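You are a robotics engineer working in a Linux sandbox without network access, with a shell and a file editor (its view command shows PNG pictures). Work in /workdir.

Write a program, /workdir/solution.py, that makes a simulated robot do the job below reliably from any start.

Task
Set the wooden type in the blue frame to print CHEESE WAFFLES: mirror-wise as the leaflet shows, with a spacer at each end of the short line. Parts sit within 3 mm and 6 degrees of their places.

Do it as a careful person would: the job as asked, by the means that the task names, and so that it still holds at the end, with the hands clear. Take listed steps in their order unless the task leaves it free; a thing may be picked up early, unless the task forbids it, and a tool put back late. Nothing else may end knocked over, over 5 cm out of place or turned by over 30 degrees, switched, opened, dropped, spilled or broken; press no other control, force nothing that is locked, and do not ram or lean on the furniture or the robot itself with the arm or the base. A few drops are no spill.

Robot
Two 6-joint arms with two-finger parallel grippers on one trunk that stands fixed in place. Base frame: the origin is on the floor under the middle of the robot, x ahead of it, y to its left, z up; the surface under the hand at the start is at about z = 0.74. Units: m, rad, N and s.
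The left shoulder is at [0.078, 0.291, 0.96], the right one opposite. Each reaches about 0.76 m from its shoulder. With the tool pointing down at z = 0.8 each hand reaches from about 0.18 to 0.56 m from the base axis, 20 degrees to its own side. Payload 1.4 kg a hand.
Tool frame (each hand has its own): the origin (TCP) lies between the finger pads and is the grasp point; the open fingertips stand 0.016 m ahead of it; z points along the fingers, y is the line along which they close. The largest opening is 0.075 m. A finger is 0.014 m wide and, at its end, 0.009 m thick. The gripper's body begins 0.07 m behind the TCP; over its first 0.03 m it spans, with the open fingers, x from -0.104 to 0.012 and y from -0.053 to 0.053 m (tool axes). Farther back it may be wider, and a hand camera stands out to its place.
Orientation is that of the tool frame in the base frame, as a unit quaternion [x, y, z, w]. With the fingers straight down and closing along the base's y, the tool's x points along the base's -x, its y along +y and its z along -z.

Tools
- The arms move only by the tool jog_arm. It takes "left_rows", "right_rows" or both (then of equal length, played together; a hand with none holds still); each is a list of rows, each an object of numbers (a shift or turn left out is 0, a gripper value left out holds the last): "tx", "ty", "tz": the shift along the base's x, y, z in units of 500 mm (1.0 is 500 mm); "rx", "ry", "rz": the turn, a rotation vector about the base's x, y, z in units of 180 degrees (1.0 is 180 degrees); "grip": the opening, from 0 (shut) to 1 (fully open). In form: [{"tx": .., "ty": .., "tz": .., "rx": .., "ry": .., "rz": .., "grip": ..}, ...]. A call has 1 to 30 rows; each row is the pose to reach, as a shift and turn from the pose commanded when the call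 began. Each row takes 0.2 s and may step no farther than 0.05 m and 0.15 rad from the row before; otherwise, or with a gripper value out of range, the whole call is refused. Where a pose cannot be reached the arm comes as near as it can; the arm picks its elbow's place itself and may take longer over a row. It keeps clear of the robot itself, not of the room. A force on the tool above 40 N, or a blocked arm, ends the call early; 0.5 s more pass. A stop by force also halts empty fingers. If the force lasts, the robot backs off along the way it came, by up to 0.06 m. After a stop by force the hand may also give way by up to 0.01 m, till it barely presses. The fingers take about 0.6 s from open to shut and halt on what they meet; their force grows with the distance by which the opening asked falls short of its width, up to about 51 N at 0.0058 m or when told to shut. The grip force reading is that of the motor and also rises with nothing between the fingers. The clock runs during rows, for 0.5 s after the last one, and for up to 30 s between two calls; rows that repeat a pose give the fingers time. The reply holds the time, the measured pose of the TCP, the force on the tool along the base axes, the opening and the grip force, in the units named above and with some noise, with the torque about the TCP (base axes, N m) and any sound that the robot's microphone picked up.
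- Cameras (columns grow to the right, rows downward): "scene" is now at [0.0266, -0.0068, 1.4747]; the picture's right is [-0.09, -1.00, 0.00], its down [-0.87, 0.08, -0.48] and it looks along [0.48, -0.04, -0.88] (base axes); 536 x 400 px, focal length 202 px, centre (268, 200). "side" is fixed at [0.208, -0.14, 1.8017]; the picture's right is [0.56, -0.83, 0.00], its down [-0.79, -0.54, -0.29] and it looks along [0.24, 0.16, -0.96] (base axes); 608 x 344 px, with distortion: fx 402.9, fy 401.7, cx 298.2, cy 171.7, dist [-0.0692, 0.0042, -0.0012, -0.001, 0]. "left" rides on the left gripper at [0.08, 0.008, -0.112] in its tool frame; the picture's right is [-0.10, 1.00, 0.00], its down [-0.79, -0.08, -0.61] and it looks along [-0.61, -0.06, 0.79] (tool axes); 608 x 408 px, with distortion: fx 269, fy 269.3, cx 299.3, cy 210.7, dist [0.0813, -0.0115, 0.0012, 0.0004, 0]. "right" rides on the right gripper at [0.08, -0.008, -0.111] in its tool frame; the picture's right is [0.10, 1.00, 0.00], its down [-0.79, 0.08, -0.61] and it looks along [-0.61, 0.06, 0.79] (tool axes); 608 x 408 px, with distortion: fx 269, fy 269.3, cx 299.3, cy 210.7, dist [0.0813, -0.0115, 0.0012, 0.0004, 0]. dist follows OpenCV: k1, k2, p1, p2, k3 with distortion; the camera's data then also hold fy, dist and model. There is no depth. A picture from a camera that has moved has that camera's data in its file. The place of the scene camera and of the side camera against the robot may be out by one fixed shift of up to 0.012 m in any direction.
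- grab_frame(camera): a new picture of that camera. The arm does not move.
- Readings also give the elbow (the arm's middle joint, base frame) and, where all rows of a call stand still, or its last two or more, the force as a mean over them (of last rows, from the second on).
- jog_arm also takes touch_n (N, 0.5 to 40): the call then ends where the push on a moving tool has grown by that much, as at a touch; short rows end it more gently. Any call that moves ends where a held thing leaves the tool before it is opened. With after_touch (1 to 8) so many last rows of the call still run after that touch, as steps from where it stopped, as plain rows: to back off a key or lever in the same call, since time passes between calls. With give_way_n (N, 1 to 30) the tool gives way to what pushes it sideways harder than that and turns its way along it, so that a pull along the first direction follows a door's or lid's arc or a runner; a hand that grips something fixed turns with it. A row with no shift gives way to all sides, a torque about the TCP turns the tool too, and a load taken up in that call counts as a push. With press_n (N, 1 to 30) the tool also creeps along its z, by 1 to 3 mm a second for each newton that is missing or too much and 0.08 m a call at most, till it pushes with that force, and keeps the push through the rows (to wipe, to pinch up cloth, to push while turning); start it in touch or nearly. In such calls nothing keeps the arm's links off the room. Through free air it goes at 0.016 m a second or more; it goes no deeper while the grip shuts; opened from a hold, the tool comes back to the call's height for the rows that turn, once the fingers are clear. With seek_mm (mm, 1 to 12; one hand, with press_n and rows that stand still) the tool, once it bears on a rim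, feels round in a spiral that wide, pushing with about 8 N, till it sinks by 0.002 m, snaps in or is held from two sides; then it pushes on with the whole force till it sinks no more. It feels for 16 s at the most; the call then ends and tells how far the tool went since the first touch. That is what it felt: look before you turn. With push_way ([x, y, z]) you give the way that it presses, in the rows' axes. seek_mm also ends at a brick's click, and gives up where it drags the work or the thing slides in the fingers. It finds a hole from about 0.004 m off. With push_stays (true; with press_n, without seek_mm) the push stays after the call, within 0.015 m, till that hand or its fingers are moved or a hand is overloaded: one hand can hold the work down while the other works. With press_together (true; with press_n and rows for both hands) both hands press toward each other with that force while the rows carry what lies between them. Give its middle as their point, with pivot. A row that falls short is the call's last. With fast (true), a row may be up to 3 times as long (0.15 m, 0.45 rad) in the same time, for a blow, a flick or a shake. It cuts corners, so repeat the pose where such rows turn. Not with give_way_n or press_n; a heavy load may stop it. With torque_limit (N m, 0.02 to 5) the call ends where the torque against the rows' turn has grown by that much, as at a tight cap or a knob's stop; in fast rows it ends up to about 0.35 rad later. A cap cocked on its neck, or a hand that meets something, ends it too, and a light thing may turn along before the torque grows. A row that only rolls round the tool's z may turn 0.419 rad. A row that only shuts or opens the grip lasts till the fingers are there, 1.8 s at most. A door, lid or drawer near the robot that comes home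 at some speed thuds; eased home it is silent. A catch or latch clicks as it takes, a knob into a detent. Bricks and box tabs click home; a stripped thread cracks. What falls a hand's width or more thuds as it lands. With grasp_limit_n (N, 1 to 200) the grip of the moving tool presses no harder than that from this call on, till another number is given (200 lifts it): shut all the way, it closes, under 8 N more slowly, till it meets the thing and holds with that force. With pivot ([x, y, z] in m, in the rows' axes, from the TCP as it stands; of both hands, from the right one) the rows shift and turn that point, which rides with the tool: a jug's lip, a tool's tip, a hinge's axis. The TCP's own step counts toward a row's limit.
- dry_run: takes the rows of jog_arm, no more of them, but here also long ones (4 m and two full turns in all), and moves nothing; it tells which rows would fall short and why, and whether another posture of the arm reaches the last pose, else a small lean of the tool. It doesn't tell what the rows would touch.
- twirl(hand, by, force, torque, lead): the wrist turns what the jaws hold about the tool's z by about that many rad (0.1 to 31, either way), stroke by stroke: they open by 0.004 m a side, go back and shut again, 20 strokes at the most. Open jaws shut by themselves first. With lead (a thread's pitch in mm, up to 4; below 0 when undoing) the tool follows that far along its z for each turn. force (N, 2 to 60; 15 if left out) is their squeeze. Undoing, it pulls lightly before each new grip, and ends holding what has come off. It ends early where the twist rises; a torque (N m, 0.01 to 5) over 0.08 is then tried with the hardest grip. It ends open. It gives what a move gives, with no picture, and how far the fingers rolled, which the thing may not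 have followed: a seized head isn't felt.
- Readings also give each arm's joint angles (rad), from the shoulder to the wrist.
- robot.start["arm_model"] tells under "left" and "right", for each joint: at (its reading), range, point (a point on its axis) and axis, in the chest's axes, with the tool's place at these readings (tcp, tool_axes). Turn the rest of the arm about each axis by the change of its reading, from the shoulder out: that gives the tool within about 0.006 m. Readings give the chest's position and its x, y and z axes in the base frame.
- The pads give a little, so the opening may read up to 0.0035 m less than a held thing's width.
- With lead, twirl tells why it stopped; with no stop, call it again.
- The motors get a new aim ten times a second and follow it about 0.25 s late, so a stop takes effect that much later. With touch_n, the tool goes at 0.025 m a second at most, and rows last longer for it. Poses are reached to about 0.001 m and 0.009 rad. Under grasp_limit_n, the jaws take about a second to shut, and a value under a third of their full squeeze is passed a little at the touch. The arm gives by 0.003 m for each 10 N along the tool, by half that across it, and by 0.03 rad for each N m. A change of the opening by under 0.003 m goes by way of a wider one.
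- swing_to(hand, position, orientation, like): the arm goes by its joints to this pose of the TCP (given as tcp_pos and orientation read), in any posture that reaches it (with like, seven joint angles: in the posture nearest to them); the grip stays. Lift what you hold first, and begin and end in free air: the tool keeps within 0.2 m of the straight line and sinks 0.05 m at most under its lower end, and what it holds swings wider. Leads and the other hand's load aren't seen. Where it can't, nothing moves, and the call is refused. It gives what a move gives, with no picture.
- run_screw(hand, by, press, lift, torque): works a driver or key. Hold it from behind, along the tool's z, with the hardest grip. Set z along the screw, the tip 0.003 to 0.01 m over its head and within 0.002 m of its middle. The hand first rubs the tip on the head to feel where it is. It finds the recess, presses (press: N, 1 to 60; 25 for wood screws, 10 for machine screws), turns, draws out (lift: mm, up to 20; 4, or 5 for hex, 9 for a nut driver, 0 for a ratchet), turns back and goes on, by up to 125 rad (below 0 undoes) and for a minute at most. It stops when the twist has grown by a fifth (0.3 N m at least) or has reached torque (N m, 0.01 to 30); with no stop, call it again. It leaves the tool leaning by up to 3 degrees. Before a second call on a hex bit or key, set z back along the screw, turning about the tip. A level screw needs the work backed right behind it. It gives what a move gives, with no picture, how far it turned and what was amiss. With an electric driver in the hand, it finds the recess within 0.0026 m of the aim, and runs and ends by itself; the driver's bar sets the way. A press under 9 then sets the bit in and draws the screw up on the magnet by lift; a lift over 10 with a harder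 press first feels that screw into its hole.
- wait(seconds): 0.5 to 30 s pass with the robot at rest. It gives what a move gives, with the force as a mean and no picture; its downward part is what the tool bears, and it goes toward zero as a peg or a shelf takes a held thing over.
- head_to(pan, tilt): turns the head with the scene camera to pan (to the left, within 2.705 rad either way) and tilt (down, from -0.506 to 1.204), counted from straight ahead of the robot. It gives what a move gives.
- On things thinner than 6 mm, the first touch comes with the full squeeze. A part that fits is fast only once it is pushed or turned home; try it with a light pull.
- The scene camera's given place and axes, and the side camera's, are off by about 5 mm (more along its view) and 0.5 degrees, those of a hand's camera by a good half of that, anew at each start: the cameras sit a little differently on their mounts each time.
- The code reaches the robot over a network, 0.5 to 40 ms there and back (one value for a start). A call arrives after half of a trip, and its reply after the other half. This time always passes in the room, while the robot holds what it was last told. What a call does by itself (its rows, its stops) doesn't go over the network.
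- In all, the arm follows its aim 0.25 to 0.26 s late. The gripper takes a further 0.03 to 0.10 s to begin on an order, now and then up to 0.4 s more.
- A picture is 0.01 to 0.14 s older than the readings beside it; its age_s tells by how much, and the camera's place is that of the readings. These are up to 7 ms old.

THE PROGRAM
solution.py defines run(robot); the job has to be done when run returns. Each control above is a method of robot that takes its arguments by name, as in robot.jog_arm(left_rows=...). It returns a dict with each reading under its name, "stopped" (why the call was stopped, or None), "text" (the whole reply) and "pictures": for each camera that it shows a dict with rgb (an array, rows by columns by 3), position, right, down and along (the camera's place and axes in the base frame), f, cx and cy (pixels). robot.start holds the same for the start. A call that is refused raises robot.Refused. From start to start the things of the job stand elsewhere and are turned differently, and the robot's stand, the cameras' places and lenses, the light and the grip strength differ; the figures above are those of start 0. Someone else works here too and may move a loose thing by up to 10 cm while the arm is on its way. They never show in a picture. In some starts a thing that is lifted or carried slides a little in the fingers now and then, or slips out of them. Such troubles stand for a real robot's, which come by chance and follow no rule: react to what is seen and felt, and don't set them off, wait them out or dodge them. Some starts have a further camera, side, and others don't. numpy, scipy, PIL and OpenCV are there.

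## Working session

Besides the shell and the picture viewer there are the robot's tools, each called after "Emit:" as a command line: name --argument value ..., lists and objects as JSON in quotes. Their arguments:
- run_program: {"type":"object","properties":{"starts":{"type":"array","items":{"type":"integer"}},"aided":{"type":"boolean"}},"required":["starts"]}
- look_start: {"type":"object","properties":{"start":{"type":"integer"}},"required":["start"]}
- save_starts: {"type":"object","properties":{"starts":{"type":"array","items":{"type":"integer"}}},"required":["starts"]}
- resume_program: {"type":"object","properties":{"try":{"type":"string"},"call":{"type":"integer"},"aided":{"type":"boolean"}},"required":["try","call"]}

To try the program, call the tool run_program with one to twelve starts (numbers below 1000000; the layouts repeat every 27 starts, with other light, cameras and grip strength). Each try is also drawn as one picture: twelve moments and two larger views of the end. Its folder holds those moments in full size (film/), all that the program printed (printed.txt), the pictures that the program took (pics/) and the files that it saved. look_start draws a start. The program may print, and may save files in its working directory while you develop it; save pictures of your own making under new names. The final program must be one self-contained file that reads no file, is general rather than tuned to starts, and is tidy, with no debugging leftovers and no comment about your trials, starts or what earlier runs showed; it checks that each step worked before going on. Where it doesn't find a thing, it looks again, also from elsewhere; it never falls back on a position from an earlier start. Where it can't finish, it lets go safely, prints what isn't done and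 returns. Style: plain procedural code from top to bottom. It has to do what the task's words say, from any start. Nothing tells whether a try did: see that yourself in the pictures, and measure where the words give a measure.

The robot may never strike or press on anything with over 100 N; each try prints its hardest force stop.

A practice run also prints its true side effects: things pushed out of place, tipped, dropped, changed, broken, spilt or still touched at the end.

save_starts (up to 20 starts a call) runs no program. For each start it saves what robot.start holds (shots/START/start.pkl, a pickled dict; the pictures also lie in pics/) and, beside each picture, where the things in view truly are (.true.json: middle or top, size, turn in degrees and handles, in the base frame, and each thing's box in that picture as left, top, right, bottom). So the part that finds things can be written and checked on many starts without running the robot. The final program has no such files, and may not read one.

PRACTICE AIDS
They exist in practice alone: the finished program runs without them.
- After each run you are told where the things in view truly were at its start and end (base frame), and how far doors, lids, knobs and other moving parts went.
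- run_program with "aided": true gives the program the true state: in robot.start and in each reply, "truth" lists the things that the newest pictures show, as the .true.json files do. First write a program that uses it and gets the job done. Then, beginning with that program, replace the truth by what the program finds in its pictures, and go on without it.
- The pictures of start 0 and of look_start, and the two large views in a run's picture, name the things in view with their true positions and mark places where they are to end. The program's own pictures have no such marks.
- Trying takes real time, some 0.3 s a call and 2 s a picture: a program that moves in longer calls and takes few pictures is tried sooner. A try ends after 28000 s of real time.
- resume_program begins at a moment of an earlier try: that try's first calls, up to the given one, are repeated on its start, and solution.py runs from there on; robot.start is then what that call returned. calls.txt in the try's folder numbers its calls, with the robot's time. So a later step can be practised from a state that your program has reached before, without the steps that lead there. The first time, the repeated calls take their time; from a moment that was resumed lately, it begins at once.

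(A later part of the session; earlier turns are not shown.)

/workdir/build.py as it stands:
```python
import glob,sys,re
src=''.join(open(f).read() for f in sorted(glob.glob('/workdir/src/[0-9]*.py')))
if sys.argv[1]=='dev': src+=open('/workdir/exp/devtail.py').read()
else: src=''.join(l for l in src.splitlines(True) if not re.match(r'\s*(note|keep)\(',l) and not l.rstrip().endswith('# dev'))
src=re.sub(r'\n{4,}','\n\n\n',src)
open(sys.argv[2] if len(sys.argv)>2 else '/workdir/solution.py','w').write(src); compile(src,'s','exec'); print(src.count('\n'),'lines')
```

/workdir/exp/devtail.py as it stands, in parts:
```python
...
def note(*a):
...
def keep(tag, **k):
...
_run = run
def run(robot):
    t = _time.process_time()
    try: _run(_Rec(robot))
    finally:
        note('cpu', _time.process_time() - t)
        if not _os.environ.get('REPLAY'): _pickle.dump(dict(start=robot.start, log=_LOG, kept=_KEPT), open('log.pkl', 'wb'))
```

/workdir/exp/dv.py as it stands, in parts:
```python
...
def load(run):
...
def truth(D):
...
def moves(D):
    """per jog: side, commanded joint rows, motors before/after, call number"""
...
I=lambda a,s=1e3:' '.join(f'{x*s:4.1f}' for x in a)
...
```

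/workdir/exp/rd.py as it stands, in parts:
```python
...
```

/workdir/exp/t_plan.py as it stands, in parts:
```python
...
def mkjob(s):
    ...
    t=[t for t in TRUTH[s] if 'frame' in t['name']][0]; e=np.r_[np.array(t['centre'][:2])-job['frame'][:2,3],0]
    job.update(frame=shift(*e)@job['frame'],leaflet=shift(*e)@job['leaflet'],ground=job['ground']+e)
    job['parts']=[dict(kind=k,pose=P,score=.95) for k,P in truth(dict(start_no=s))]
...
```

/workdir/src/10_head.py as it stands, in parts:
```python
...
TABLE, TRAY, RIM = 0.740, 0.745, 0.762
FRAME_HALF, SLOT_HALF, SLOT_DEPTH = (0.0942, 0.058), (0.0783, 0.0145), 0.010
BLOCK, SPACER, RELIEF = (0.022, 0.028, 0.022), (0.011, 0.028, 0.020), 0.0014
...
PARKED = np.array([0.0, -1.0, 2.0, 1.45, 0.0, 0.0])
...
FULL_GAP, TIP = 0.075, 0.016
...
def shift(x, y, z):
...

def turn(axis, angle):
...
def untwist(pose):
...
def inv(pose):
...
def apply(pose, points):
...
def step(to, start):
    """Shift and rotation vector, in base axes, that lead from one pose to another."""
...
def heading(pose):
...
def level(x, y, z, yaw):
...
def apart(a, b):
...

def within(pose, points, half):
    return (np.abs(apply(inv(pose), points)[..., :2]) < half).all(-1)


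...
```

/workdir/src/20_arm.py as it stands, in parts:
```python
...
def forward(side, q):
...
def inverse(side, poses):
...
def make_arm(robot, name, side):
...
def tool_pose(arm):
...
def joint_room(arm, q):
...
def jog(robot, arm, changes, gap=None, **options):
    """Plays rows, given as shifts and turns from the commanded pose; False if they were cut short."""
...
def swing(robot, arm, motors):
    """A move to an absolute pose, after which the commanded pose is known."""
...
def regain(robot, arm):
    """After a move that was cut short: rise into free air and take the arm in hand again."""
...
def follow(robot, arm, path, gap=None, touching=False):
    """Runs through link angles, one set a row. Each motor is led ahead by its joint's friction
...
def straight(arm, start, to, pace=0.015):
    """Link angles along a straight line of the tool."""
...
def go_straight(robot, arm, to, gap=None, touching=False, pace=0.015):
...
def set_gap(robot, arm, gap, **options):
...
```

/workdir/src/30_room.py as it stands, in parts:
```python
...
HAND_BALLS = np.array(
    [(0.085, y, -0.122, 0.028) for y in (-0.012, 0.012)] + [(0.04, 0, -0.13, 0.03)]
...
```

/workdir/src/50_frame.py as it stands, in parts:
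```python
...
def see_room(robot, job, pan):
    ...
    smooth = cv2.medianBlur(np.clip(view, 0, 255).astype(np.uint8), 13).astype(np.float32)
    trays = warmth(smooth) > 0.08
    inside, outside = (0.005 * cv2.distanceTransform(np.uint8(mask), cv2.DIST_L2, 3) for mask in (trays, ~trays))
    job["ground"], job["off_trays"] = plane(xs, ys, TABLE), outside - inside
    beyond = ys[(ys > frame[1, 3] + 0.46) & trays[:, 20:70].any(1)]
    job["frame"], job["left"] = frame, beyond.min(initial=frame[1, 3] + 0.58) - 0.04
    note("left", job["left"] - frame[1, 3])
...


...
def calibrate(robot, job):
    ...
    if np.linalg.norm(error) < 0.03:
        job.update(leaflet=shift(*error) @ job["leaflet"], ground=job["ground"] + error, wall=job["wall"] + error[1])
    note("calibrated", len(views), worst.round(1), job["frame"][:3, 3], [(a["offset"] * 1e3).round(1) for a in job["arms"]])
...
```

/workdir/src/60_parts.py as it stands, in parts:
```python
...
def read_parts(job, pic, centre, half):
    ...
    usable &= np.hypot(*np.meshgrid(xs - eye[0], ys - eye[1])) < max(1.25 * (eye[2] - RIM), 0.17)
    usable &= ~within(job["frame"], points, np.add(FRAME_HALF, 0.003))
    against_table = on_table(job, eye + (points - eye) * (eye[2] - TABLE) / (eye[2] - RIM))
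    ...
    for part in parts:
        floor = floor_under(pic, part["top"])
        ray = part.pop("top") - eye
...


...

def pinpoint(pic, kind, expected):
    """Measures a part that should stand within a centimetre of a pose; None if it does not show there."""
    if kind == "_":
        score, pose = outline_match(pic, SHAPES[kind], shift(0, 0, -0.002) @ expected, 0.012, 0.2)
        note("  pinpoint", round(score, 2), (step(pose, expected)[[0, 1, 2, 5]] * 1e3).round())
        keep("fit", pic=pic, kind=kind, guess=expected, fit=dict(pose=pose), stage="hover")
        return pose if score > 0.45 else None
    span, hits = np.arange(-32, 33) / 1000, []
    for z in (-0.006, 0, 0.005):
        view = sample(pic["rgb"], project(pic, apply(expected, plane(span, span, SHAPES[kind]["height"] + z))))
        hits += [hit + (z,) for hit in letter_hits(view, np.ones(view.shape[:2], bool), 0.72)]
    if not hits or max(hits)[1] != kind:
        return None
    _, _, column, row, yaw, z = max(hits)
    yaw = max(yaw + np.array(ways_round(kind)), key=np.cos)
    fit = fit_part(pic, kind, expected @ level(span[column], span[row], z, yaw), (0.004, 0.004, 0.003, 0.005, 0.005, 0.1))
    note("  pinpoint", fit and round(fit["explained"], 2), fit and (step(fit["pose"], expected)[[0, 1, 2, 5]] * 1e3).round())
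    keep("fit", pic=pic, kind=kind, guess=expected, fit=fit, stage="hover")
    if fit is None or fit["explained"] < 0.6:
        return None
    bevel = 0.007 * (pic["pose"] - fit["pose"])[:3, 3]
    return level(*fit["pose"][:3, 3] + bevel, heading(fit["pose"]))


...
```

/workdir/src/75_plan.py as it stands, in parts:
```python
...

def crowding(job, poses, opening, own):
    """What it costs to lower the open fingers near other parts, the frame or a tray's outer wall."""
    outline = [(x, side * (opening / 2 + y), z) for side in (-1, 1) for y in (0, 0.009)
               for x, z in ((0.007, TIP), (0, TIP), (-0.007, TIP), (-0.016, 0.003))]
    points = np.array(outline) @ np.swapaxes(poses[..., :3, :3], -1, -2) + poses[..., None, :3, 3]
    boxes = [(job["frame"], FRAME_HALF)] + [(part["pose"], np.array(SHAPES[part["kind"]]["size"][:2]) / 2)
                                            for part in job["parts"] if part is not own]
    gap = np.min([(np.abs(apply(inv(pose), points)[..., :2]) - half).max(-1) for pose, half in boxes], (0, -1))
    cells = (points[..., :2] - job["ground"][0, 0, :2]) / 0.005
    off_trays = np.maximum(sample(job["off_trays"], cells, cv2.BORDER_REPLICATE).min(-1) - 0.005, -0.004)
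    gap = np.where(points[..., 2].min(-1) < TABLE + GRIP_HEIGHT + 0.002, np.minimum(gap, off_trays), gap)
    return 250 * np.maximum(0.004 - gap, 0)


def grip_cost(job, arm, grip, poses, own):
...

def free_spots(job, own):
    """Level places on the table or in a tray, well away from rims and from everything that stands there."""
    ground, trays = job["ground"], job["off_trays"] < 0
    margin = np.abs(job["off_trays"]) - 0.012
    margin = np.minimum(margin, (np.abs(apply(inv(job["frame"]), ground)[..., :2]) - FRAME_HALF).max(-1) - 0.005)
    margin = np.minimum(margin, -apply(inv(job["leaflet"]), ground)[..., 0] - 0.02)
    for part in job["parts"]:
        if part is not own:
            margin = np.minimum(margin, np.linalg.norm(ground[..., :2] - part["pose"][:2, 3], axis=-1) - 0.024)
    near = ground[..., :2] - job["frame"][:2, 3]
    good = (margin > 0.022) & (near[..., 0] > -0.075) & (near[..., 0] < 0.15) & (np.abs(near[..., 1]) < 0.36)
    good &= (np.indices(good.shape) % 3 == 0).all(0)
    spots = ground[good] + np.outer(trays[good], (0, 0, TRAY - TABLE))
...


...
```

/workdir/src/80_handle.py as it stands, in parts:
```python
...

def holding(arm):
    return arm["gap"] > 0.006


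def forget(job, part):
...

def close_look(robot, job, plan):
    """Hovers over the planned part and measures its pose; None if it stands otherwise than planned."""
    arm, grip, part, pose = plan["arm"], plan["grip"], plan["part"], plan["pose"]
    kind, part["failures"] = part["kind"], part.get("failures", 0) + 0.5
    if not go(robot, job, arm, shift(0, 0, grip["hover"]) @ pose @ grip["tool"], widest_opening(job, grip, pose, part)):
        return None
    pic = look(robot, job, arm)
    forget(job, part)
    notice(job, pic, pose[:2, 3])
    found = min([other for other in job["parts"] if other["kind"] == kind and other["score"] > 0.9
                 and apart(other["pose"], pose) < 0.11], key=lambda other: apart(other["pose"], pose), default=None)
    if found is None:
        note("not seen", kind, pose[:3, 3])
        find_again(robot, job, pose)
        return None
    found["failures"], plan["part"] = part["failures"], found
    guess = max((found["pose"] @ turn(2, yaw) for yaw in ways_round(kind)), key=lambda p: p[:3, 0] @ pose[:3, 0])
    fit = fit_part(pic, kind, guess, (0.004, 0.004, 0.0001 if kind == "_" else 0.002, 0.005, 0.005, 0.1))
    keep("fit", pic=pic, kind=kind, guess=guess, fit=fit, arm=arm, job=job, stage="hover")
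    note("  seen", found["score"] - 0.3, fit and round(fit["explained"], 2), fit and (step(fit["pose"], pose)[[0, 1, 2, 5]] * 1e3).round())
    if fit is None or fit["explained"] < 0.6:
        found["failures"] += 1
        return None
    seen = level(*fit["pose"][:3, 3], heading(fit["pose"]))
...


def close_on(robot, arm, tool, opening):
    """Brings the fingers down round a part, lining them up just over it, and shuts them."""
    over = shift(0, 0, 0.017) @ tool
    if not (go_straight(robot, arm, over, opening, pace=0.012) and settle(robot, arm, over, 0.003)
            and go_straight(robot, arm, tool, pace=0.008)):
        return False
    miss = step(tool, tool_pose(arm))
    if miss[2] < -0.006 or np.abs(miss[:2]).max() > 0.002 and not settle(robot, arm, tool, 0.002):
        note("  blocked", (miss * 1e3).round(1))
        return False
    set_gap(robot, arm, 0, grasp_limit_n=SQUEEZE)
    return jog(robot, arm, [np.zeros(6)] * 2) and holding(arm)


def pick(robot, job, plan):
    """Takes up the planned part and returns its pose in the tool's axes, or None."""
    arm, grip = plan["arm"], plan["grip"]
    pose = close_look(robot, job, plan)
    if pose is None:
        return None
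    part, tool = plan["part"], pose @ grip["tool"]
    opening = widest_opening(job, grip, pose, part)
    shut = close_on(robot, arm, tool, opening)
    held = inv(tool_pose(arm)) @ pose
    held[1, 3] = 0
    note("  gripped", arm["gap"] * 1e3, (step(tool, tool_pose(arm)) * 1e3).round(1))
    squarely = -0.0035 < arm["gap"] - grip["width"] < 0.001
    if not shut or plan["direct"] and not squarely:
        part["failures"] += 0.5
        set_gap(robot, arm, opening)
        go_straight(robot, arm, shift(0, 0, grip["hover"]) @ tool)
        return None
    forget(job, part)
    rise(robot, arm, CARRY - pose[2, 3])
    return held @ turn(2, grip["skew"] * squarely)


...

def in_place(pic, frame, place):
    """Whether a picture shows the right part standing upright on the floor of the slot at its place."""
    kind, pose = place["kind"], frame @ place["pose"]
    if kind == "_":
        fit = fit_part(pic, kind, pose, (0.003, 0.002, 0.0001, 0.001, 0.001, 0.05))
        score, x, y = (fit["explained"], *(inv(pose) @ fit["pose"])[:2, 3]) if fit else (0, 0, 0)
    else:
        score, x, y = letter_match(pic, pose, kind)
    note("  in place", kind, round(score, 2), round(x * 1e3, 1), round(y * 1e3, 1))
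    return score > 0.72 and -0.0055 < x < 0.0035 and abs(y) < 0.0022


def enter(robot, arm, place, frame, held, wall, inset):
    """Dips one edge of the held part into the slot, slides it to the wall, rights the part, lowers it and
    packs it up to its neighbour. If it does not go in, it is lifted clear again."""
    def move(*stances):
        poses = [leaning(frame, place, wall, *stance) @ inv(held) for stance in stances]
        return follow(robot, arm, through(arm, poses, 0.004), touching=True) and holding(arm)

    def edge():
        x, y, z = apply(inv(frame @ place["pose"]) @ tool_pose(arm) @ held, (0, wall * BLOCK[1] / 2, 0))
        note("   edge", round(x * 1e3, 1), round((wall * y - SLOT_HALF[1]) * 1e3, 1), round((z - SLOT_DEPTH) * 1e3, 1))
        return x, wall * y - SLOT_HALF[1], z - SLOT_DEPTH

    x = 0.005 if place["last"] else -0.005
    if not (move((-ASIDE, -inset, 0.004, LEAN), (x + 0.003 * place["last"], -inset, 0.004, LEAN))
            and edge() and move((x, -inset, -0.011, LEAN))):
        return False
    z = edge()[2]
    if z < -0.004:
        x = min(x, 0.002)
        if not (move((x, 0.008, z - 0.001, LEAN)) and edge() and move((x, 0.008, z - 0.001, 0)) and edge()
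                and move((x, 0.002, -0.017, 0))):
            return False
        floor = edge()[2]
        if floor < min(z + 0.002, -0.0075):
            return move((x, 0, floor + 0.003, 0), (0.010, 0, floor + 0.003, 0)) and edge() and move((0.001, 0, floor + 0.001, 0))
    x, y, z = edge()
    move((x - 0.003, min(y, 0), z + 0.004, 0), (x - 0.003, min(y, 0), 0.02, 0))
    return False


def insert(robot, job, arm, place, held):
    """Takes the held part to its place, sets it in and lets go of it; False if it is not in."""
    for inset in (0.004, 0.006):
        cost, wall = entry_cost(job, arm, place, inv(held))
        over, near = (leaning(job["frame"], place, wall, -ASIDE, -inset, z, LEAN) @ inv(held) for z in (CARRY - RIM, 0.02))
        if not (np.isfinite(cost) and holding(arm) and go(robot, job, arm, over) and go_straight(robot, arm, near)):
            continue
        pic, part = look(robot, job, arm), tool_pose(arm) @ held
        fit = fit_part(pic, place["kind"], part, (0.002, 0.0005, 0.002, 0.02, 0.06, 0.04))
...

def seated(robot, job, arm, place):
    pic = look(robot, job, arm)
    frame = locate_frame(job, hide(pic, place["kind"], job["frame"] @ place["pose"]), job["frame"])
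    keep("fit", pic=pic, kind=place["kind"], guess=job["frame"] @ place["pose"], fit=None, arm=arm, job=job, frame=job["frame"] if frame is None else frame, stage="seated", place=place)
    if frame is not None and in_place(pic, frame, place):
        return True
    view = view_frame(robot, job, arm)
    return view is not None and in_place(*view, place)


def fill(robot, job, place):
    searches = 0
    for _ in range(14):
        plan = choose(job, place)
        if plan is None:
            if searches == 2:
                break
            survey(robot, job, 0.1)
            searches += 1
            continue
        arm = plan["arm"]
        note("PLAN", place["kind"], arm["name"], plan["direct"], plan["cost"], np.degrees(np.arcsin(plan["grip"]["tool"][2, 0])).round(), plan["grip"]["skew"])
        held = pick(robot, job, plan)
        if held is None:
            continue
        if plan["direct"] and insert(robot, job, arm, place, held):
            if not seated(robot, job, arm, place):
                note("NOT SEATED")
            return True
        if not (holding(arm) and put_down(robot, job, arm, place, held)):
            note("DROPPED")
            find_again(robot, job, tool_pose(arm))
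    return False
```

```bash
cd /workdir; cat > exp/ed.py <<'E'
import glob
def sub(a,b,n=1):
    fs=[f for f in glob.glob('/workdir/src/*.py') if a in open(f).read()]
    assert len(fs)==1,(len(fs),a); s=open(fs[0]).read(); assert n==0 or s.count(a)==1,(s.count(a),a); open(fs[0],'w').write(s.replace(a,b))
def redefine(name,text):
    import re
    for f in glob.glob('/workdir/src/*.py'):
        s=open(f).read(); m=re.search(r'^def '+name+r'\(.*?\n(?=\n\n|\Z)',s,re.S|re.M)
        if m:
            rest=s[m.end():]
            open(f,'w').write(s[:m.start()]+(text.strip('\n')+'\n'+rest if text else rest.lstrip('\n'))); return
    raise KeyError(name)
E
PYTHONPATH=exp python3 - <<'E'
from ed import *
sub('''    trays = warmth(smooth) > 0.08
    inside, outside = (0.005 * cv2.distanceTransform(np.uint8(mask), cv2.DIST_L2, 3) for mask in (trays, ~trays))
    job["ground"], job["off_trays"] = plane(xs, ys, TABLE), outside - inside
    beyond = ys[(ys > frame[1, 3] + 0.46) & trays[:, 20:70].any(1)]
''','''    brown = np.uint8(warmth(smooth) > 0.08)
    boxes = cv2.connectedComponentsWithStats(cv2.morphologyEx(brown, cv2.MORPH_OPEN, np.ones((19, 19)), borderValue=0))[2]
    job["trays"] = [(shift(xs[x:x + wide].mean(), ys[y:y + tall].mean(), TRAY), 0.0025 * np.array((wide, tall)) - 0.003)
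                    for x, y, wide, tall, _ in boxes[1:] if abs(ys[y:y + tall].mean() - frame[1, 3]) < 0.36 and x < 45]
    beyond = ys[(ys > frame[1, 3] + 0.46) & brown[:, 20:70].any(1)]
''')
sub('''ground=job["ground"] + error, wall=job["wall"] + error[1])''','''wall=job["wall"] + error[1],
                   trays=[(shift(*error) @ pose, half) for pose, half in job["trays"]])''')
sub('''def within(pose, points, half):
    return (np.abs(apply(inv(pose), points)[..., :2]) < half).all(-1)
''','''def outside(pose, half, points):
    """How far points lie outside a level rectangle; below zero inside it."""
    return (np.abs(apply(inv(pose), points)[..., :2]) - half).max(-1)
''')
sub('''~within(job["frame"], points, np.add(FRAME_HALF, 0.003))''','''outside(job["frame"], FRAME_HALF, points) > 0.003''')
sub('floor_under(pic, part["top"])','floor_under(job, part["top"])')
redefine('floor_under','''
def floor_under(job, point):
    return TRAY if any(outside(*tray, point) < -0.002 for tray in job["trays"]) else TABLE
''')
redefine('crowding','''
def crowding(job, poses, opening, own):
    """What it costs to lower the open fingers near other parts, the frame or the outer wall of a tray."""
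    outline = [(x, side * (opening / 2 + y), z) for side in (-1, 1) for y in (0, 0.009)
               for x, z in ((0.007, TIP), (0, TIP), (-0.007, TIP), (-0.016, 0.003))]
    points = np.array(outline) @ np.swapaxes(poses[..., :3, :3], -1, -2) + poses[..., None, :3, 3]
    boxes = [(job["frame"], FRAME_HALF)] + [(part["pose"], np.array(SHAPES[part["kind"]]["size"][:2]) / 2)
                                            for part in job["parts"] if part is not own]
    gap = np.min([outside(*box, points) for box in boxes], (0, -1))
    low = points[..., 2].min(-1) < TABLE + GRIP_HEIGHT + 0.002
    for tray in job["trays"]:
        gap = np.where(low, np.minimum(gap, outside(*tray, points).min(-1).clip(-0.002)), gap)
    return 250 * np.maximum(0.004 - gap, 0)
''')
redefine('free_spots','''
def free_spots(job, own):
    """Level places on the table or in a tray, well away from rims and from everything that stands there."""
    spots = (job["frame"][:3, 3] + plane(np.arange(-0.07, 0.15, 0.015), np.arange(-0.36, 0.36, 0.015), 0)).reshape(-1, 3)
    margins = [outside(job["frame"], FRAME_HALF, spots) - 0.005, -apply(inv(job["leaflet"]), spots)[:, 0] - 0.02]
    margins += [np.abs(outside(*tray, spots)) - 0.008 for tray in job["trays"]]
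    margins += [np.linalg.norm(spots[:, :2] - part["pose"][:2, 3], axis=1) - 0.024
                for part in job["parts"] if part is not own]
    margin = np.min(margins, 0)
    spots = [(*spot[:2], floor_under(job, spot)) for spot in spots[margin > 0.022]]
    return spots, 40 * np.maximum(0.036 - margin[margin > 0.022], 0)
''')
E
sed -i "s/,ground=job\['ground'\]+e)/,trays=[(shift(*e)@p,h) for p,h in job['trays']])/" exp/t_plan.py; cd exp; python3 t_plan.py 1 4 5 8 9 10 12 15 16 17 22 24 2>&1 | tail -15
```

```text
1 27 _:r0 C:r-32>r0 H:r-24 E:r0 E:r-23>r0 S:r0 E:r0>r-8 _:l-24 W:l-32(1.7)>r9 A:l0>r-16 F:r0 F:l-32(1.6)>r-16 L:r-39>r0 E:l-32(1.6)>l-16 S:r-32(1.6)>r0
4 10 _:r9 C:r0 H:r0 E:r0 E:l-16 S:r-16 E:l-11>r-16 _:l-49(4.8)>r-24 W:l0 A:l0 F:l0 F:r-24 L:r-16 E:l0>l-16 S:r-24
5 15 _:l-8 C:r-16 H:r-16 E:l-16 E:r-24 S:r0 E:l0(1.8)>l0 _:r17 W:r-45(6.1)>r0 A:l-11>l0 F:l0 F:r0 L:r0 E:l-49(4.4)>r9 S:r-24
8 15 _:l0 C:r0 H:r0 E:l0 E:r-8 S:r-16 E:l0>l0 _:l-16 W:r-39(2.0)>r0 A:l-11>l0 F:l-8 F:l-39(2.4)>r0 L:r-24 E:l0(1.5) S:r-16
9 34 _:r-8 C:l-49(2.7)>r-16 H:r-32(1.5)>r-16 E:r-24 E:r9 S:r-24 E:l0(3.3)>r-24(1.9) _:l-45(2.8)>l-24 W:r0 A:l-49(2.8)>r0 F:r0>r0 F:l-23(1.8)>l-24 L:r-32(1.6)>r-8 E:l-23(1.5)>l-24 S:r-23>r-16
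10 23 _:r0 C:r-39>r0 H:r-16 E:r-16 E:l0>r-24 S:r-8 E:l0>r-24 _:l-24 W:l-53(8.0)>r-24 A:l-45(2.1)>r-24 F:r0 F:r-23>r0 L:r0 E:r-32(1.7)>r0 S:r-32(1.5)>r-16
12 48 _:r-24 C:r-39(2.7)>r-24 H:r-24 E:l17(5.7) E:l0(5.0)>l17(4.3) S:r0(5.2)>l17(4.3) E:r-45(5.6)>l17(3.5) _:l-23(4.8)>l17(3.9) W:r0>r-16 A:l-45(2.4)>r-16 F:l-24 F:r-39(1.7)>r-24 L:r0(1.5)>l-24 E:l-39(2.6)>l0 S:l-49(2.9)>l0
15 34 _:r0 C:r0 H:r-24 E:r9 E:l0(1.9)>r-24 S:r-49(3.3)>r17 E:l0(2.9)>r-24(1.8) _:l0(4.5)>r17(3.3) W:r-32(1.6)>r0 A:l0>r-24 F:r0 F:r-32>r0 L:r-8 E:r-39(2.3)>r-8 S:r-39(4.4)>r-16
16 27 _:l-11>r17 C:r9 H:r0 E:l0 E:l0 S:r0 E:r0>r0 _:r17(6.7)>r0 W:l0(4.2)>r17(3.4) A:r17 F:r9 F:l-23>r0 L:r0 E:r17(5.4)>r0 S:r-8
17 27 _:r17 C:r0 H:r0 E:r0 E:l-23>r0 S:r0 E:l-45(1.6)>r0 _:l0>r0 W:r0 A:l-11>r0 F:r0 F:r-16 L:r-8 E:l-39(2.1)>r0 S:r-8
22 18 _:r9 C:r0 H:r-39(2.2)>r0 E:r0 E:r0 S:r0 E:l0(1.6)>r0 _:l-39(2.8)>r0 W:r-39(2.4)>r0 A:l-45(2.7)>r0 F:r0 F:l0>r-8 L:r-32>r0 E:l-11>r0 S:r-8
24 23 _:r0 C:r0 H:r-8 E:r-8 E:l0>r0 S:r-8 E:l0>r-24 _:l-23(1.7)>r-24 W:l0>r0 A:l0>r0 F:r-24 F:l0>r0 L:r0 E:l-32(1.7)>r-8 S:r-39(1.6)>r-16
```

```bash
cd /workdir/exp; cat > t4.py <<'E'
from t_plan import *
for s in map(int,sys.argv[1:]):
    job=mkjob(s); print('layout',s,job['frame'][:2,3],np.degrees(heading(job['frame'])))
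    for i,place in enumerate(make_places()):
        W=sorted(setting_grips(job,place),key=lambda w:w[0]); cost,arm,grip=W[0]
        if cost<1: continue
        wall=entry_cost(job,arm,place,grip['tool'])[1]
        P=np.array([leaning(job["frame"], place, wall, 0, 0, z, lean) @ grip['tool'] for z, lean in ((0.02, LEAN), (-0.004, LEAN), (-0.007, 0), (0.04, 0))])
        q=inverse(arm['side'],P); print(i,place['kind'],'%.1f'%cost,arm['name'],wall,(job['frame']@place['pose'])[:2,3],'elbow',q[:,2],'room',joint_room(arm,q),'gap',I(clearance(job,arm,P)),'q',q[2])
E
python3 t4.py 12 15 16 9 22; python3 - <<'E'
import pickle
T=pickle.load(open('/workdir/exp/truth.pkl','rb'))
for s in range(27):
    f=[t for t in T[s] if 'frame' in t['name']][0]; print(s,f['centre'][:2],f['yaw'],end=' | ')
E
```

```text
layout 12 [0.51 0.03] -102.07773986220798
3 E 4.9 right -1 [0.53 0.01] elbow [1.24 1.27 0.71 0.54] room [0.8  0.83 0.27 0.1 ] gap 90.9 66.9 63.3 110.3 q [ 0.54  1.21  0.71  0.93 -0.3  -0.77]
4 E 4.1 left -1 [0.53 0.03] elbow [1.37 1.39 0.71 0.59] room [0.34 0.34 0.27 0.15] gap 47.9 23.9 19.5 66.5 q [-0.35  1.25  0.71  1.14  0.3  -1.71]
5 S 3.5 left -1 [0.54 0.05] elbow [1.38 1.4  0.73 0.62] room [0.39 0.39 0.3  0.18] gap 47.9 23.9 19.5 66.5 q [-0.3   1.24  0.73  1.14  0.3  -1.67]
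6 E 3.3 left -1 [0.54 0.08] elbow [1.39 1.41 0.74 0.63] room [0.43 0.43 0.31 0.2 ] gap 47.9 23.9 19.5 66.5 q [-0.26  1.24  0.74  1.15  0.3  -1.62]
7 _ 3.7 left -1 [0.55 0.09] elbow [1.39 1.41 0.74 0.62] room [0.48 0.48 0.3  0.19] gap 47.9 23.9 19.5 66.5 q [-0.22  1.24  0.74  1.16  0.3  -1.58]
layout 15 [ 0.51 -0.11] -90.61858395959149
6 E 1.1 right -1 [ 0.54 -0.06] elbow [1.52 1.54 1.03 0.96] room [0.14 0.14 0.15 0.15] gap 47.9 23.9 19.5 66.5 q [ 0.31  1.09  1.03  0.92 -0.28  1.91]
7 _ 1.8 right -1 [ 0.54 -0.04] elbow [1.47 1.49 0.96 0.88] room [0.09 0.09 0.11 0.11] gap 47.9 23.9 19.5 66.5 q [ 0.36  1.13  0.96  0.94 -0.28  1.95]
layout 16 [ 0.32 -0.09] -150.20619465319717
8 W 3.2 right 1 [ 0.25 -0.1 ] elbow [1.82 1.84 1.8  1.75] room [0.54 0.61 0.59 0.44] gap 19.6 19.6 -4.5 16.1 q [ 0.74  0.7   1.8   0.93 -0.07  0.21]
layout 9 [ 0.49 -0.06] -90.61858395959149
6 E 1.0 right -1 [ 0.51 -0.01] elbow [1.41 1.44 0.87 0.75] room [0.97 1.   0.44 0.32] gap 90.9 66.9 63.3 110.3 q [ 0.52  1.13  0.87  0.92 -0.36 -1.  ]
7 _ 1.2 left -1 [0.51 0.01] elbow [1.43 1.46 0.9  0.78] room [1.   1.03 0.46 0.35] gap 90.9 66.9 63.3 110.3 q [-0.51  1.11  0.9   0.92  0.37  1.03]
layout 22 [ 0.5  -0.13] -65.40844097383525
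0 [0.381, -0.034] 95.0 | 1 [0.438, -0.107] -91.0 | 2 [0.329, -0.045] -92.0 | 3 [0.45, -0.114] -89.0 | 4 [0.425, -0.01] 12.0 | 5 [0.317, 0.001] -55.0 | 6 [0.373, 0.027] -126.0 | 7 [0.384, -0.079] -90.0 | 8 [0.338, 0.05] -90.0 | 9 [0.486, -0.06] -87.0 | 10 [0.447, -0.088] -97.0 | 11 [0.385, -0.118] -86.0 | 12 [0.505, 0.029] -102.0 | 13 [0.438, 0.039] -91.0 | 14 [0.432, -0.151] -92.0 | 15 [0.511, -0.112] -93.0 | 16 [0.322, -0.088] 30.0 | 17 [0.362, -0.188] 82.0 | 18 [0.338, 0.05] -90.0 | 19 [0.436, -0.164] -89.0 | 20 [0.402, -0.005] 95.0 | 21 [0.399, -0.106] -91.0 | 22 [0.503, -0.127] -66.0 | 23 [0.388, -0.15] -90.0 | 24 [0.45, -0.137] -151.0 | 25 [0.338, -0.15] -90.0 | 26 [0.393, -0.01] -90.0 | 
```

```bash
cd /workdir/exp; python3 rd.py 015_start8 259 264 left; python3 - <<'E'
from dv import *
for r in sorted(glob.glob('../runs/015*')):
    D=load(os.path.basename(r)); o=[]
    for m in moves(D):
        P=forward(m['side'],m['q1']); C=forward(m['side'],m['cmd'][-1])
        def g(P):
            x,y,z=apply(P,HAND_BALLS[:,:3]).T
            d=np.maximum.reduce([x - 0.165, np.abs(y) - 0.42, np.abs(z - 0.9) - 0.03])-HAND_BALLS[:,3]; return d.min(),d.argmin(),apply(P,HAND_BALLS[:,:3])[d.argmin()]
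        if g(C)[0]<.03 and P[2,3]<.9: o.append(f"{m['call']}:{g(P)[0]*1e3:.0f}/{g(C)[0]*1e3:.0f}b{g(P)[1]}")
        if m['call']==262 and 'start8' in r: print(g(P),P)
    print(r,' '.join(o[:30]))
E
grep -n "^26[0-3]" ../runs/015_start8/calls.txt | cut -c1-400
```

```text
259 jog 9 tcp 247.8 169.2 825.8 z [-0.32 -0.3  -0.9 ] q [-0.47  0.13  2.34  0.83  0.43  1.86] F [ 4.7 -3.  -0.8] gap 0.0507 0.1 q-cmd -7.4 17.7 -14.1 -5.9 -14.1 -20.7  
260 grab_frame
261 jog 6 tcp 243.9 166.2 781.8 z [-0.33 -0.3  -0.89] q [-0.49  0.27  2.41  0.63  0.43  1.87] F [1.5 1.  3. ] gap 0.0507 0.0 q-cmd 11.6 -13.2 -10.5 14.7 -12.3 -13.7  
262 jog 4 tcp 244.0 165.2 777.5 z [-0.33 -0.3  -0.89] q [-0.49  0.28  2.41  0.61  0.43  1.87] F [1.2 0.9 3.3] gap 0.0507 0.0 q-cmd  9.2 -53.7 -24.5 72.1  1.6 19.3  
263 jog 1 tcp 243.3 165.6 777.3 z [-0.33 -0.3  -0.89] q [-0.49  0.28  2.41  0.61  0.43  1.87] F [1.8 0.9 3.2] gap 0.0507 0.0 q-cmd  9.2 -53.7 -22.5 72.1  1.6 19.3  
264 jog 5 tcp 247.0 164.1 833.3 z [-0.32 -0.3  -0.9 ] q [-0.49  0.11  2.33  0.86  0.43  1.87] F [-0.8  0.2 -4.8] gap 0.0507 0.1 q-cmd  2.2 -9.3 -7.5 40.7  1.6 19.3  
../runs/015_start0 74:21/24b1 76:21/17b1 77:20/17b1 78:20/17b1 79:20/17b1 80:21/22b1 272:30/28b0 291:19/17b5 293:17/10b5 294:16/9b5 295:15/9b5 296:15/9b5 297:15/14b5
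../runs/015_start1 
../runs/015_start13 
../runs/015_start17 72:10/9b0 74:10/6b0 75:10/7b0 76:11/7b0 77:11/7b0 78:12/18b0 134:24/24b0 136:24/22b0 137:24/19b0 138:23/19b0 139:23/19b0 140:23/26b0 154:18/19b0 156:19/19b0 157:19/18b0 158:18/18b0 159:18/18b0 160:18/24b0 246:15/7b1 248:15/6b1 249:16/10b1 250:13/3b1 251:12/3b1 252:12/3b1 253:11/3b1 254:18/16b1
../runs/015_start24 
../runs/015_start5 72:6/6b1 74:7/4b1 75:6/5b1 76:6/5b1 77:6/5b1 78:8/11b1 246:32/29b1 248:32/30b1 253:25/27b5 257:29/25b5 258:24/15b5 267:7/7b1 269:5/3b1 270:8/5b1 271:7/5b1 272:7/5b1 273:5/8b1 279:18/20b0 281:21/19b0 282:21/18b0 283:21/18b0 284:21/18b0 285:20/23b0 286:27/30b0 287:27/25b0 291:27/18b0
(0.002678001285470539, 3, array([0.19, 0.16, 0.9 ])) [[ 0.61  0.72 -0.33  0.24]
 [ 0.66 -0.69 -0.3   0.17]
 [-0.44 -0.04 -0.89  0.78]
 [ 0.    0.    0.    1.  ]]
../runs/015_start8 259:6/3b3 261:3/-1b3 262:3/-1b3 263:2/-1b3 264:4/7b3 265:4/2b3 267:3/1b3 268:3/1b3 269:3/1b3 270:2/1b3 271:2/0b3 272:3/0b3 273:6/8b3 274:6/2b3 276:3/0b3 277:1/-3b3 278:0/-3b3 279:3/6b3 280:1/-3b3 281:1/-3b3 282:16/6b3 283:16/0b3 285:2/-1b3 286:2/-0b3 287:1/-0b3 288:1/-1b3 289:2/-1b3 290:1/-1b3 291:18/7b3 292:17/2b3
../runs/015_start9 
260:260 465.4 s grab_frame
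261:261 467.4 s jog_arm
262:262 468.4 s jog_arm
263:263 469.1 s jog_arm
```

```bash
cd /workdir; PYTHONPATH=exp python3 - <<'E'
from ed import *
sub('''((0.02, LEAN), (-0.004, LEAN), (-0.007, 0), (0.04, 0))''','''((0.035, LEAN), (-0.004, LEAN), (-0.007, 0), (0.01, 0))''')
redefine('holding','''
def holding(arm):
    return arm["gap"] > 0.006 and arm["squeeze"] > 12
''')
redefine('through','''
def through(arm, poses, pace):
    """Link angles along straight lines from the first of these poses through the others."""
    return [q for a, b in zip(poses, poses[1:]) for q in straight(arm, a, b, pace)]
''')
redefine('close_look','''
def close_look(robot, job, plan):
    """Hovers over the planned part and measures its pose; None if it stands otherwise than planned."""
    arm, grip, part, pose = plan["arm"], plan["grip"], plan["part"], plan["pose"]
    if not go(robot, job, arm, shift(0, 0, grip["hover"]) @ pose @ grip["tool"], widest_opening(job, grip, pose, part)):
        return None
    pic = look(robot, job, arm)
    forget(job, part)
    others = notice(job, pic, pose[:2, 3])
    seen = pinpoint(pic, part["kind"], pose)
    keep("fit", pic=pic, kind=part["kind"], guess=pose, fit=None if seen is None else dict(pose=seen), arm=arm, job=job, stage="hover")
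    if seen is None:
        note("not seen", part["kind"], pose[:3, 3])
        if not any(other["kind"] == part["kind"] and apart(other["pose"], pose) < 0.11 for other in others):
            find_again(robot, job, pose)
        return None
    job["parts"] = [other for other in job["parts"] if apart(other["pose"], seen) > 0.016]
    part.update(pose=level(*seen[:2, 3], pose[2, 3], heading(seen)), score=1.3)
    job["parts"].append(part)
    if apart(seen, pose) > 0.015 or seen[:3, 0] @ pose[:3, 0] < np.cos(0.25):
        return None
    return seen if np.isfinite(grip_cost(job, arm, grip, part["pose"][None], part)[0]) else None
''')
redefine('close_on','''
def close_on(robot, arm, tool, opening):
    """Brings the fingers down round a part, lining them up just over it, and shuts them."""
    over = shift(0, 0, 0.017) @ tool
    if not (go_straight(robot, arm, over, opening, pace=0.012) and settle(robot, arm, over, 0.003)
            and go_straight(robot, arm, tool, pace=0.008)):
        return False
    miss = step(tool, tool_pose(arm))
    if miss[2] < -0.006 or np.abs(miss[:2]).max() > 0.002 and not settle(robot, arm, tool, 0.002):
        note("  blocked", (miss * 1e3).round(1))
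        return False
    if jog(robot, arm, [np.zeros(6)], 0, grasp_limit_n=SQUEEZE) and jog(robot, arm, [np.zeros(6)] * 2):
        return holding(arm)
    jog(robot, arm, [np.zeros(6)], opening)
    regain(robot, arm)
    return False
''')
redefine('pick','''
def pick(robot, job, plan):
    """Takes up the planned part and returns its pose in the tool's axes, or None."""
    arm, grip, part = plan["arm"], plan["grip"], plan["part"]
    pose = close_look(robot, job, plan)
    if pose is None:
        return None
    tool, opening = pose @ grip["tool"], widest_opening(job, grip, pose, part)
    shut = close_on(robot, arm, tool, opening)
    note("  gripped", arm["gap"] * 1e3, (step(tool, tool_pose(arm)) * 1e3).round(1))
    if not (shut and -0.0026 < arm["gap"] - grip["width"] < 0):
        note("BADGRIP")
        set_gap(robot, arm, opening)
        go_straight(robot, arm, shift(0, 0, grip["hover"]) @ tool)
        return None
    held = inv(tool_pose(arm)) @ pose
    held[1, 3] = 0
    forget(job, part)
    rise(robot, arm, CARRY - pose[2, 3])
    return held @ turn(2, grip["skew"])
''')
redefine('pinpoint','''
def pinpoint(pic, kind, expected):
    """Measures a part that should stand within a centimetre of a pose; None if it does not show there."""
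    if kind == "_":
        score, pose = outline_match(pic, SHAPES[kind], shift(0, 0, -0.002) @ expected, 0.012, 0.32)
        note("  pinpoint", round(score, 2), (step(pose, expected)[[0, 1, 2, 5]] * 1e3).round())
        return pose if score > 0.6 else None
    span, hits = np.arange(-32, 33) / 1000, []
    for z in (-0.006, 0, 0.005):
        view = sample(pic["rgb"], project(pic, apply(expected, plane(span, span, SHAPES[kind]["height"] + z))))
        hits += [hit + (z,) for hit in letter_hits(view, np.ones(view.shape[:2], bool), 0.72)]
    if not hits or max(hits)[1] != kind:
        return None
    _, _, column, row, yaw, z = max(hits)
    yaw = max(yaw + np.array(ways_round(kind)), key=np.cos)
    fit = fit_part(pic, kind, expected @ level(span[column], span[row], z, yaw), (0.004, 0.004, 0.003, 0.005, 0.005, 0.1))
    note("  pinpoint", fit and round(fit["explained"], 2), fit and (step(fit["pose"], expected)[[0, 1, 2, 5]] * 1e3).round())
    if fit is None or fit["explained"] < 0.6:
        return None
    bevel = 0.007 * (pic["pose"] - fit["pose"])[:3, 3]
    return level(*fit["pose"][:3, 3] + bevel, heading(fit["pose"]))
''')
redefine('in_place','''
def in_place(pic, frame, place):
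    """Whether a picture shows the right part standing upright on the floor of the slot at its place."""
    kind, pose = place["kind"], frame @ place["pose"]
    if kind == "_":
        fit = fit_part(pic, kind, pose, (0.003, 0.002, 0.0001, 0.001, 0.001, 0.05))
        x, y = (inv(pose) @ fit["pose"])[:2, 3] if fit else (1, 1)
        face = plane(x + np.linspace(-0.003, 0.003, 5), np.linspace(-0.011, 0.011, 12), SPACER[2])
        colours = sample(pic["rgb"], project(pic, apply(pose, face)))
        score = ((np.abs(warmth(colours) - 0.03) < 0.13) & (colours[..., 1] > 45)).mean() - 0.1
    else:
        score, x, y = letter_match(pic, pose, kind)
    note("  in place", kind, round(score, 2), round(x * 1e3, 1), round(y * 1e3, 1))
    return score > 0.75 and -0.0055 < x < 0.0035 and abs(y) < 0.0015
''')
redefine('enter','''
def enter(robot, arm, place, frame, held, wall, inset):
    """Dips one edge of the held part into the slot, slides it to the wall, rights the part, lowers it and
    packs it up to its neighbour. The aim runs on beyond what the part touches, so that the soft arm
    keeps it pressed there. If it does not go in, it is lifted clear again."""
    aims = [tool_pose(arm)]

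    def press(*stances):
        """Moves the aim on, and returns where the part's lowest edge has got to."""
        aims[:] = aims[-1:] + [leaning(frame, place, wall, *stance) @ inv(held) for stance in stances]
        if not (follow(robot, arm, through(arm, aims, 0.004), touching=True) and holding(arm)):
            return np.full(3, np.nan)
        x, y, z = apply(inv(frame @ place["pose"]) @ tool_pose(arm) @ held, (0, wall * BLOCK[1] / 2, 0))
        note("   edge", round(x * 1e3, 1), round((wall * y - SLOT_HALF[1]) * 1e3, 1), round((z - SLOT_DEPTH) * 1e3, 1))
        return np.array((x, wall * y - SLOT_HALF[1], z - SLOT_DEPTH))

    along = 0.002 if place["last"] else -0.005
    edge = press((-ASIDE, -inset, 0.006, LEAN), (0.010 if place["last"] else along, -inset, 0.006, LEAN))
    if edge[2] > 0:
        edge = press((along, -inset, 0.004, LEAN), (along, -inset, -0.016, LEAN))
    dipped = edge[2]
    if dipped < 0.002:
        edge = press((along, 0.014, dipped - 0.004, LEAN))
        if edge[1] < 0.004:
            edge = press((along, 0.014, dipped - 0.005, 0))
        if edge[1] < 0.005:
            edge = press((along, 0.002, -0.021, 0))
        floor = edge[2]
        if edge[1] < 0.005 and floor < min(dipped + 0.001, -0.003):
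            edge = press((along, 0, floor - 0.003, 0), (0.013, 0, floor - 0.003, 0))
            edge = press((edge[0], 0, floor - 0.007, 0), (edge[0], 0, floor - 0.002, 0)) if edge[2] < 0.01 else edge
            if edge[2] < floor + 0.002:
                return True
    if edge[2] < 0.03:
        aims[:] = [tool_pose(arm)]
        press((edge[0] - 0.003, min(edge[1], 0), edge[2] + 0.004, 0), (edge[0] - 0.003, min(edge[1], 0), 0.02, 0))
    return False
''')
E
grep -n "def insert" -A32 src/80_handle.py | head -5
```

```text
217:def insert(robot, job, arm, place, held):
218-    """Takes the held part to its place, sets it in and lets go of it; False if it is not in."""
219-    for inset in (0.004, 0.006):
220-        cost, wall = entry_cost(job, arm, place, inv(held))
221-        over, near = (leaning(job["frame"], place, wall, -ASIDE, -inset, z, LEAN) @ inv(held) for z in (CARRY - RIM, 0.02))
```

```bash
cd /workdir; PYTHONPATH=exp python3 - <<'E'
from ed import *
sub('''press((-ASIDE, -inset, 0.006, LEAN), (0.010 if place["last"] else along, -inset, 0.006, LEAN))
    if edge[2] > 0:
        edge = press((along, -inset, 0.004, LEAN), (along, -inset, -0.016, LEAN))
''','''press((-ASIDE, -inset, 0.004, LEAN), (0.011 if place["last"] else along, -inset, 0.004, LEAN))
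    if edge[2] < 0.02:
        edge = press((along, -inset, 0.002, LEAN), (along, -inset, -0.016, LEAN))
''')
sub('''    along = 0.002 if place["last"] else -0.005''','''    along = 0.003 if place["last"] else -0.005''')
sub('''            edge = press((edge[0], 0, floor - 0.007, 0), (edge[0], 0, floor - 0.002, 0)) if edge[2] < 0.01 else edge
            if edge[2] < floor + 0.002:
                return True
''','''            if edge[2] < 0.01:
                edge = press((edge[0] + 0.003, 0, floor - 0.006, 0))
            if edge[2] < floor + 0.002:
                return True
''')
redefine('insert','''
def insert(robot, job, arm, place, held):
    """Takes the held part to its place, sets it in, lets go of it and draws back; False if it is not in."""
    for inset in (0.004, 0.0055, 0.003):
        cost, wall = entry_cost(job, arm, place, inv(held))
        over, near, down = (leaning(job["frame"], place, wall, x, -inset, z, LEAN) @ inv(held)
                            for x, z in ((-ASIDE, CARRY - RIM), (-ASIDE, 0.02), (0, -0.004)))
        job["failed"].append((arm["side"], down))
        if not (np.isfinite(cost) and holding(arm) and go(robot, job, arm, over) and go_straight(robot, arm, near)):
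            continue
        pic, part = look(robot, job, arm), tool_pose(arm) @ held
        fit = fit_part(pic, place["kind"], part, (0.002, 0.0005, 0.002, 0.02, 0.06, 0.04))  # dev
        note("  held", fit and round(fit["explained"], 2), fit and (untwist(inv(part) @ fit["pose"]) * 1e3).round(1))
        frame = locate_frame(job, hide(pic, place["kind"], part), job["frame"])
        note("  frame", None if frame is None else (untwist(inv(job["frame"]) @ frame) * 1e3).round(1))
        keep("fit", pic=pic, kind=place["kind"], guess=part, fit=fit, arm=arm, job=job, frame=job["frame"] if frame is None else frame, stage="held", place=place)
        if frame is None:
            before = job["frame"]
            if not (rise(robot, arm, 0.03) and view_frame(robot, job, arm) and apart(before, job["frame"]) < 0.005
                    and go(robot, job, arm, over) and go_straight(robot, arm, near)):
                continue
            frame = before
        job["frame"] = level(*frame[:2, 3], RIM, heading(frame))
        entered = enter(robot, arm, place, frame, held, wall, inset)
        keep("in", entered=entered, wall=wall, kind=place["kind"], place=place)
        if entered:
            set_gap(robot, arm, BLOCK[1] + SPARE_GAP)
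            tool = tool_pose(arm)
            follow(robot, arm, through(arm, [tool, shift(0, 0, 0.02) @ tool, over], 0.012))
            return True
        note("  NOT IN")
    return False
''')
redefine('seated','''
def seated(robot, job, arm, place):
    """Whether the part just set stands in its place: seen from close by, or else from above."""
    pic = look(robot, job, arm)
    frame = locate_frame(job, hide(pic, place["kind"], job["frame"] @ place["pose"]), job["frame"])
    keep("fit", pic=pic, kind=place["kind"], guess=job["frame"] @ place["pose"], fit=None, arm=arm, job=job, frame=job["frame"] if frame is None else frame, stage="seated", place=place)
    if frame is not None and in_place(pic, frame, place):
        return True
    views = (view_frame(robot, job, arm) for _ in range(1 if frame is None else 2))
    return all(view is not None and in_place(*view, place) for view in views)


def take_out(robot, job, arm, place, held):
    """Grips a part that stands askew at its place and lifts it out; False if the fingers find nothing."""
    tool, opening = job["frame"] @ place["pose"] @ shift(-0.002, 0, 0.002) @ inv(held), BLOCK[1] + 0.024
    shut = go(robot, job, arm, shift(0, 0, 0.03) @ tool, opening) and close_on(robot, arm, tool, opening)
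    if not shut:
        set_gap(robot, arm, opening)
    rise(robot, arm, 0.035)
    return shut
''')
redefine('fill','''
def fill(robot, job, place):
    """Fetches a fitting part and sets it in a place, trying other ways where one fails."""
    job["failed"], searches = [], 0
    for _ in range(14):
        plan = choose(job, place)
        if plan is None:
            if searches == 2:
                break
            survey(robot, job, 0.1)
            searches += 1
            continue
        arm = plan["arm"]
        note("PLAN", place["kind"], arm["name"], plan["direct"], plan["cost"], np.degrees(np.arcsin(plan["grip"]["tool"][2, 0])).round(), plan["grip"]["skew"])
        held = pick(robot, job, plan)
        if held is None:
            job["failed"].append((arm["side"], plan["pose"] @ plan["grip"]["tool"]))
            continue
        if plan["direct"] and insert(robot, job, arm, place, held):
            if seated(robot, job, arm, place):
                return True
            note("NOT SEATED")
            take_out(robot, job, arm, place, held)
        if not (holding(arm) and put_down(robot, job, arm, place, held)):
            note("DROPPED")
            find_again(robot, job, tool_pose(arm))
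    return False
''')
redefine('run','''
def run(robot):
    arms = [make_arm(robot, "left", 1), make_arm(robot, "right", -1)]
    job = dict(arms=arms, parts=[], places=make_places(), failed=[], dice=np.random.default_rng(0))
    for arm in arms:
        swing(robot, arm, PARKED)
        arm["parked"] = True
    if not any(see_room(robot, job, pan) for pan in (0, 0.3, -0.3)):
        print("Nothing is set: the frame and the leaflet were not found.")
        return
    if not any(calibrate(robot, job) for _ in range(2)):
        print("Nothing is set: the hands' cameras could not make out the frame.")
        return
    survey(robot, job)
    for place in job["places"]:
        place["filled"] = fill(robot, job, place)
        if not place["filled"]:
            break
    view = view_frame(robot, job, min(arms, key=lambda arm: arm["parked"]))
    print("".join(place["kind"] if view and in_place(*view, place) else "?" for place in job["places"]))
    for arm in arms:
        park(robot, job, arm)
        note("leads", (arm["lead"] * 1e3).round().ravel())
''')
E
python3 build.py dev
```

```text
1509 lines
```

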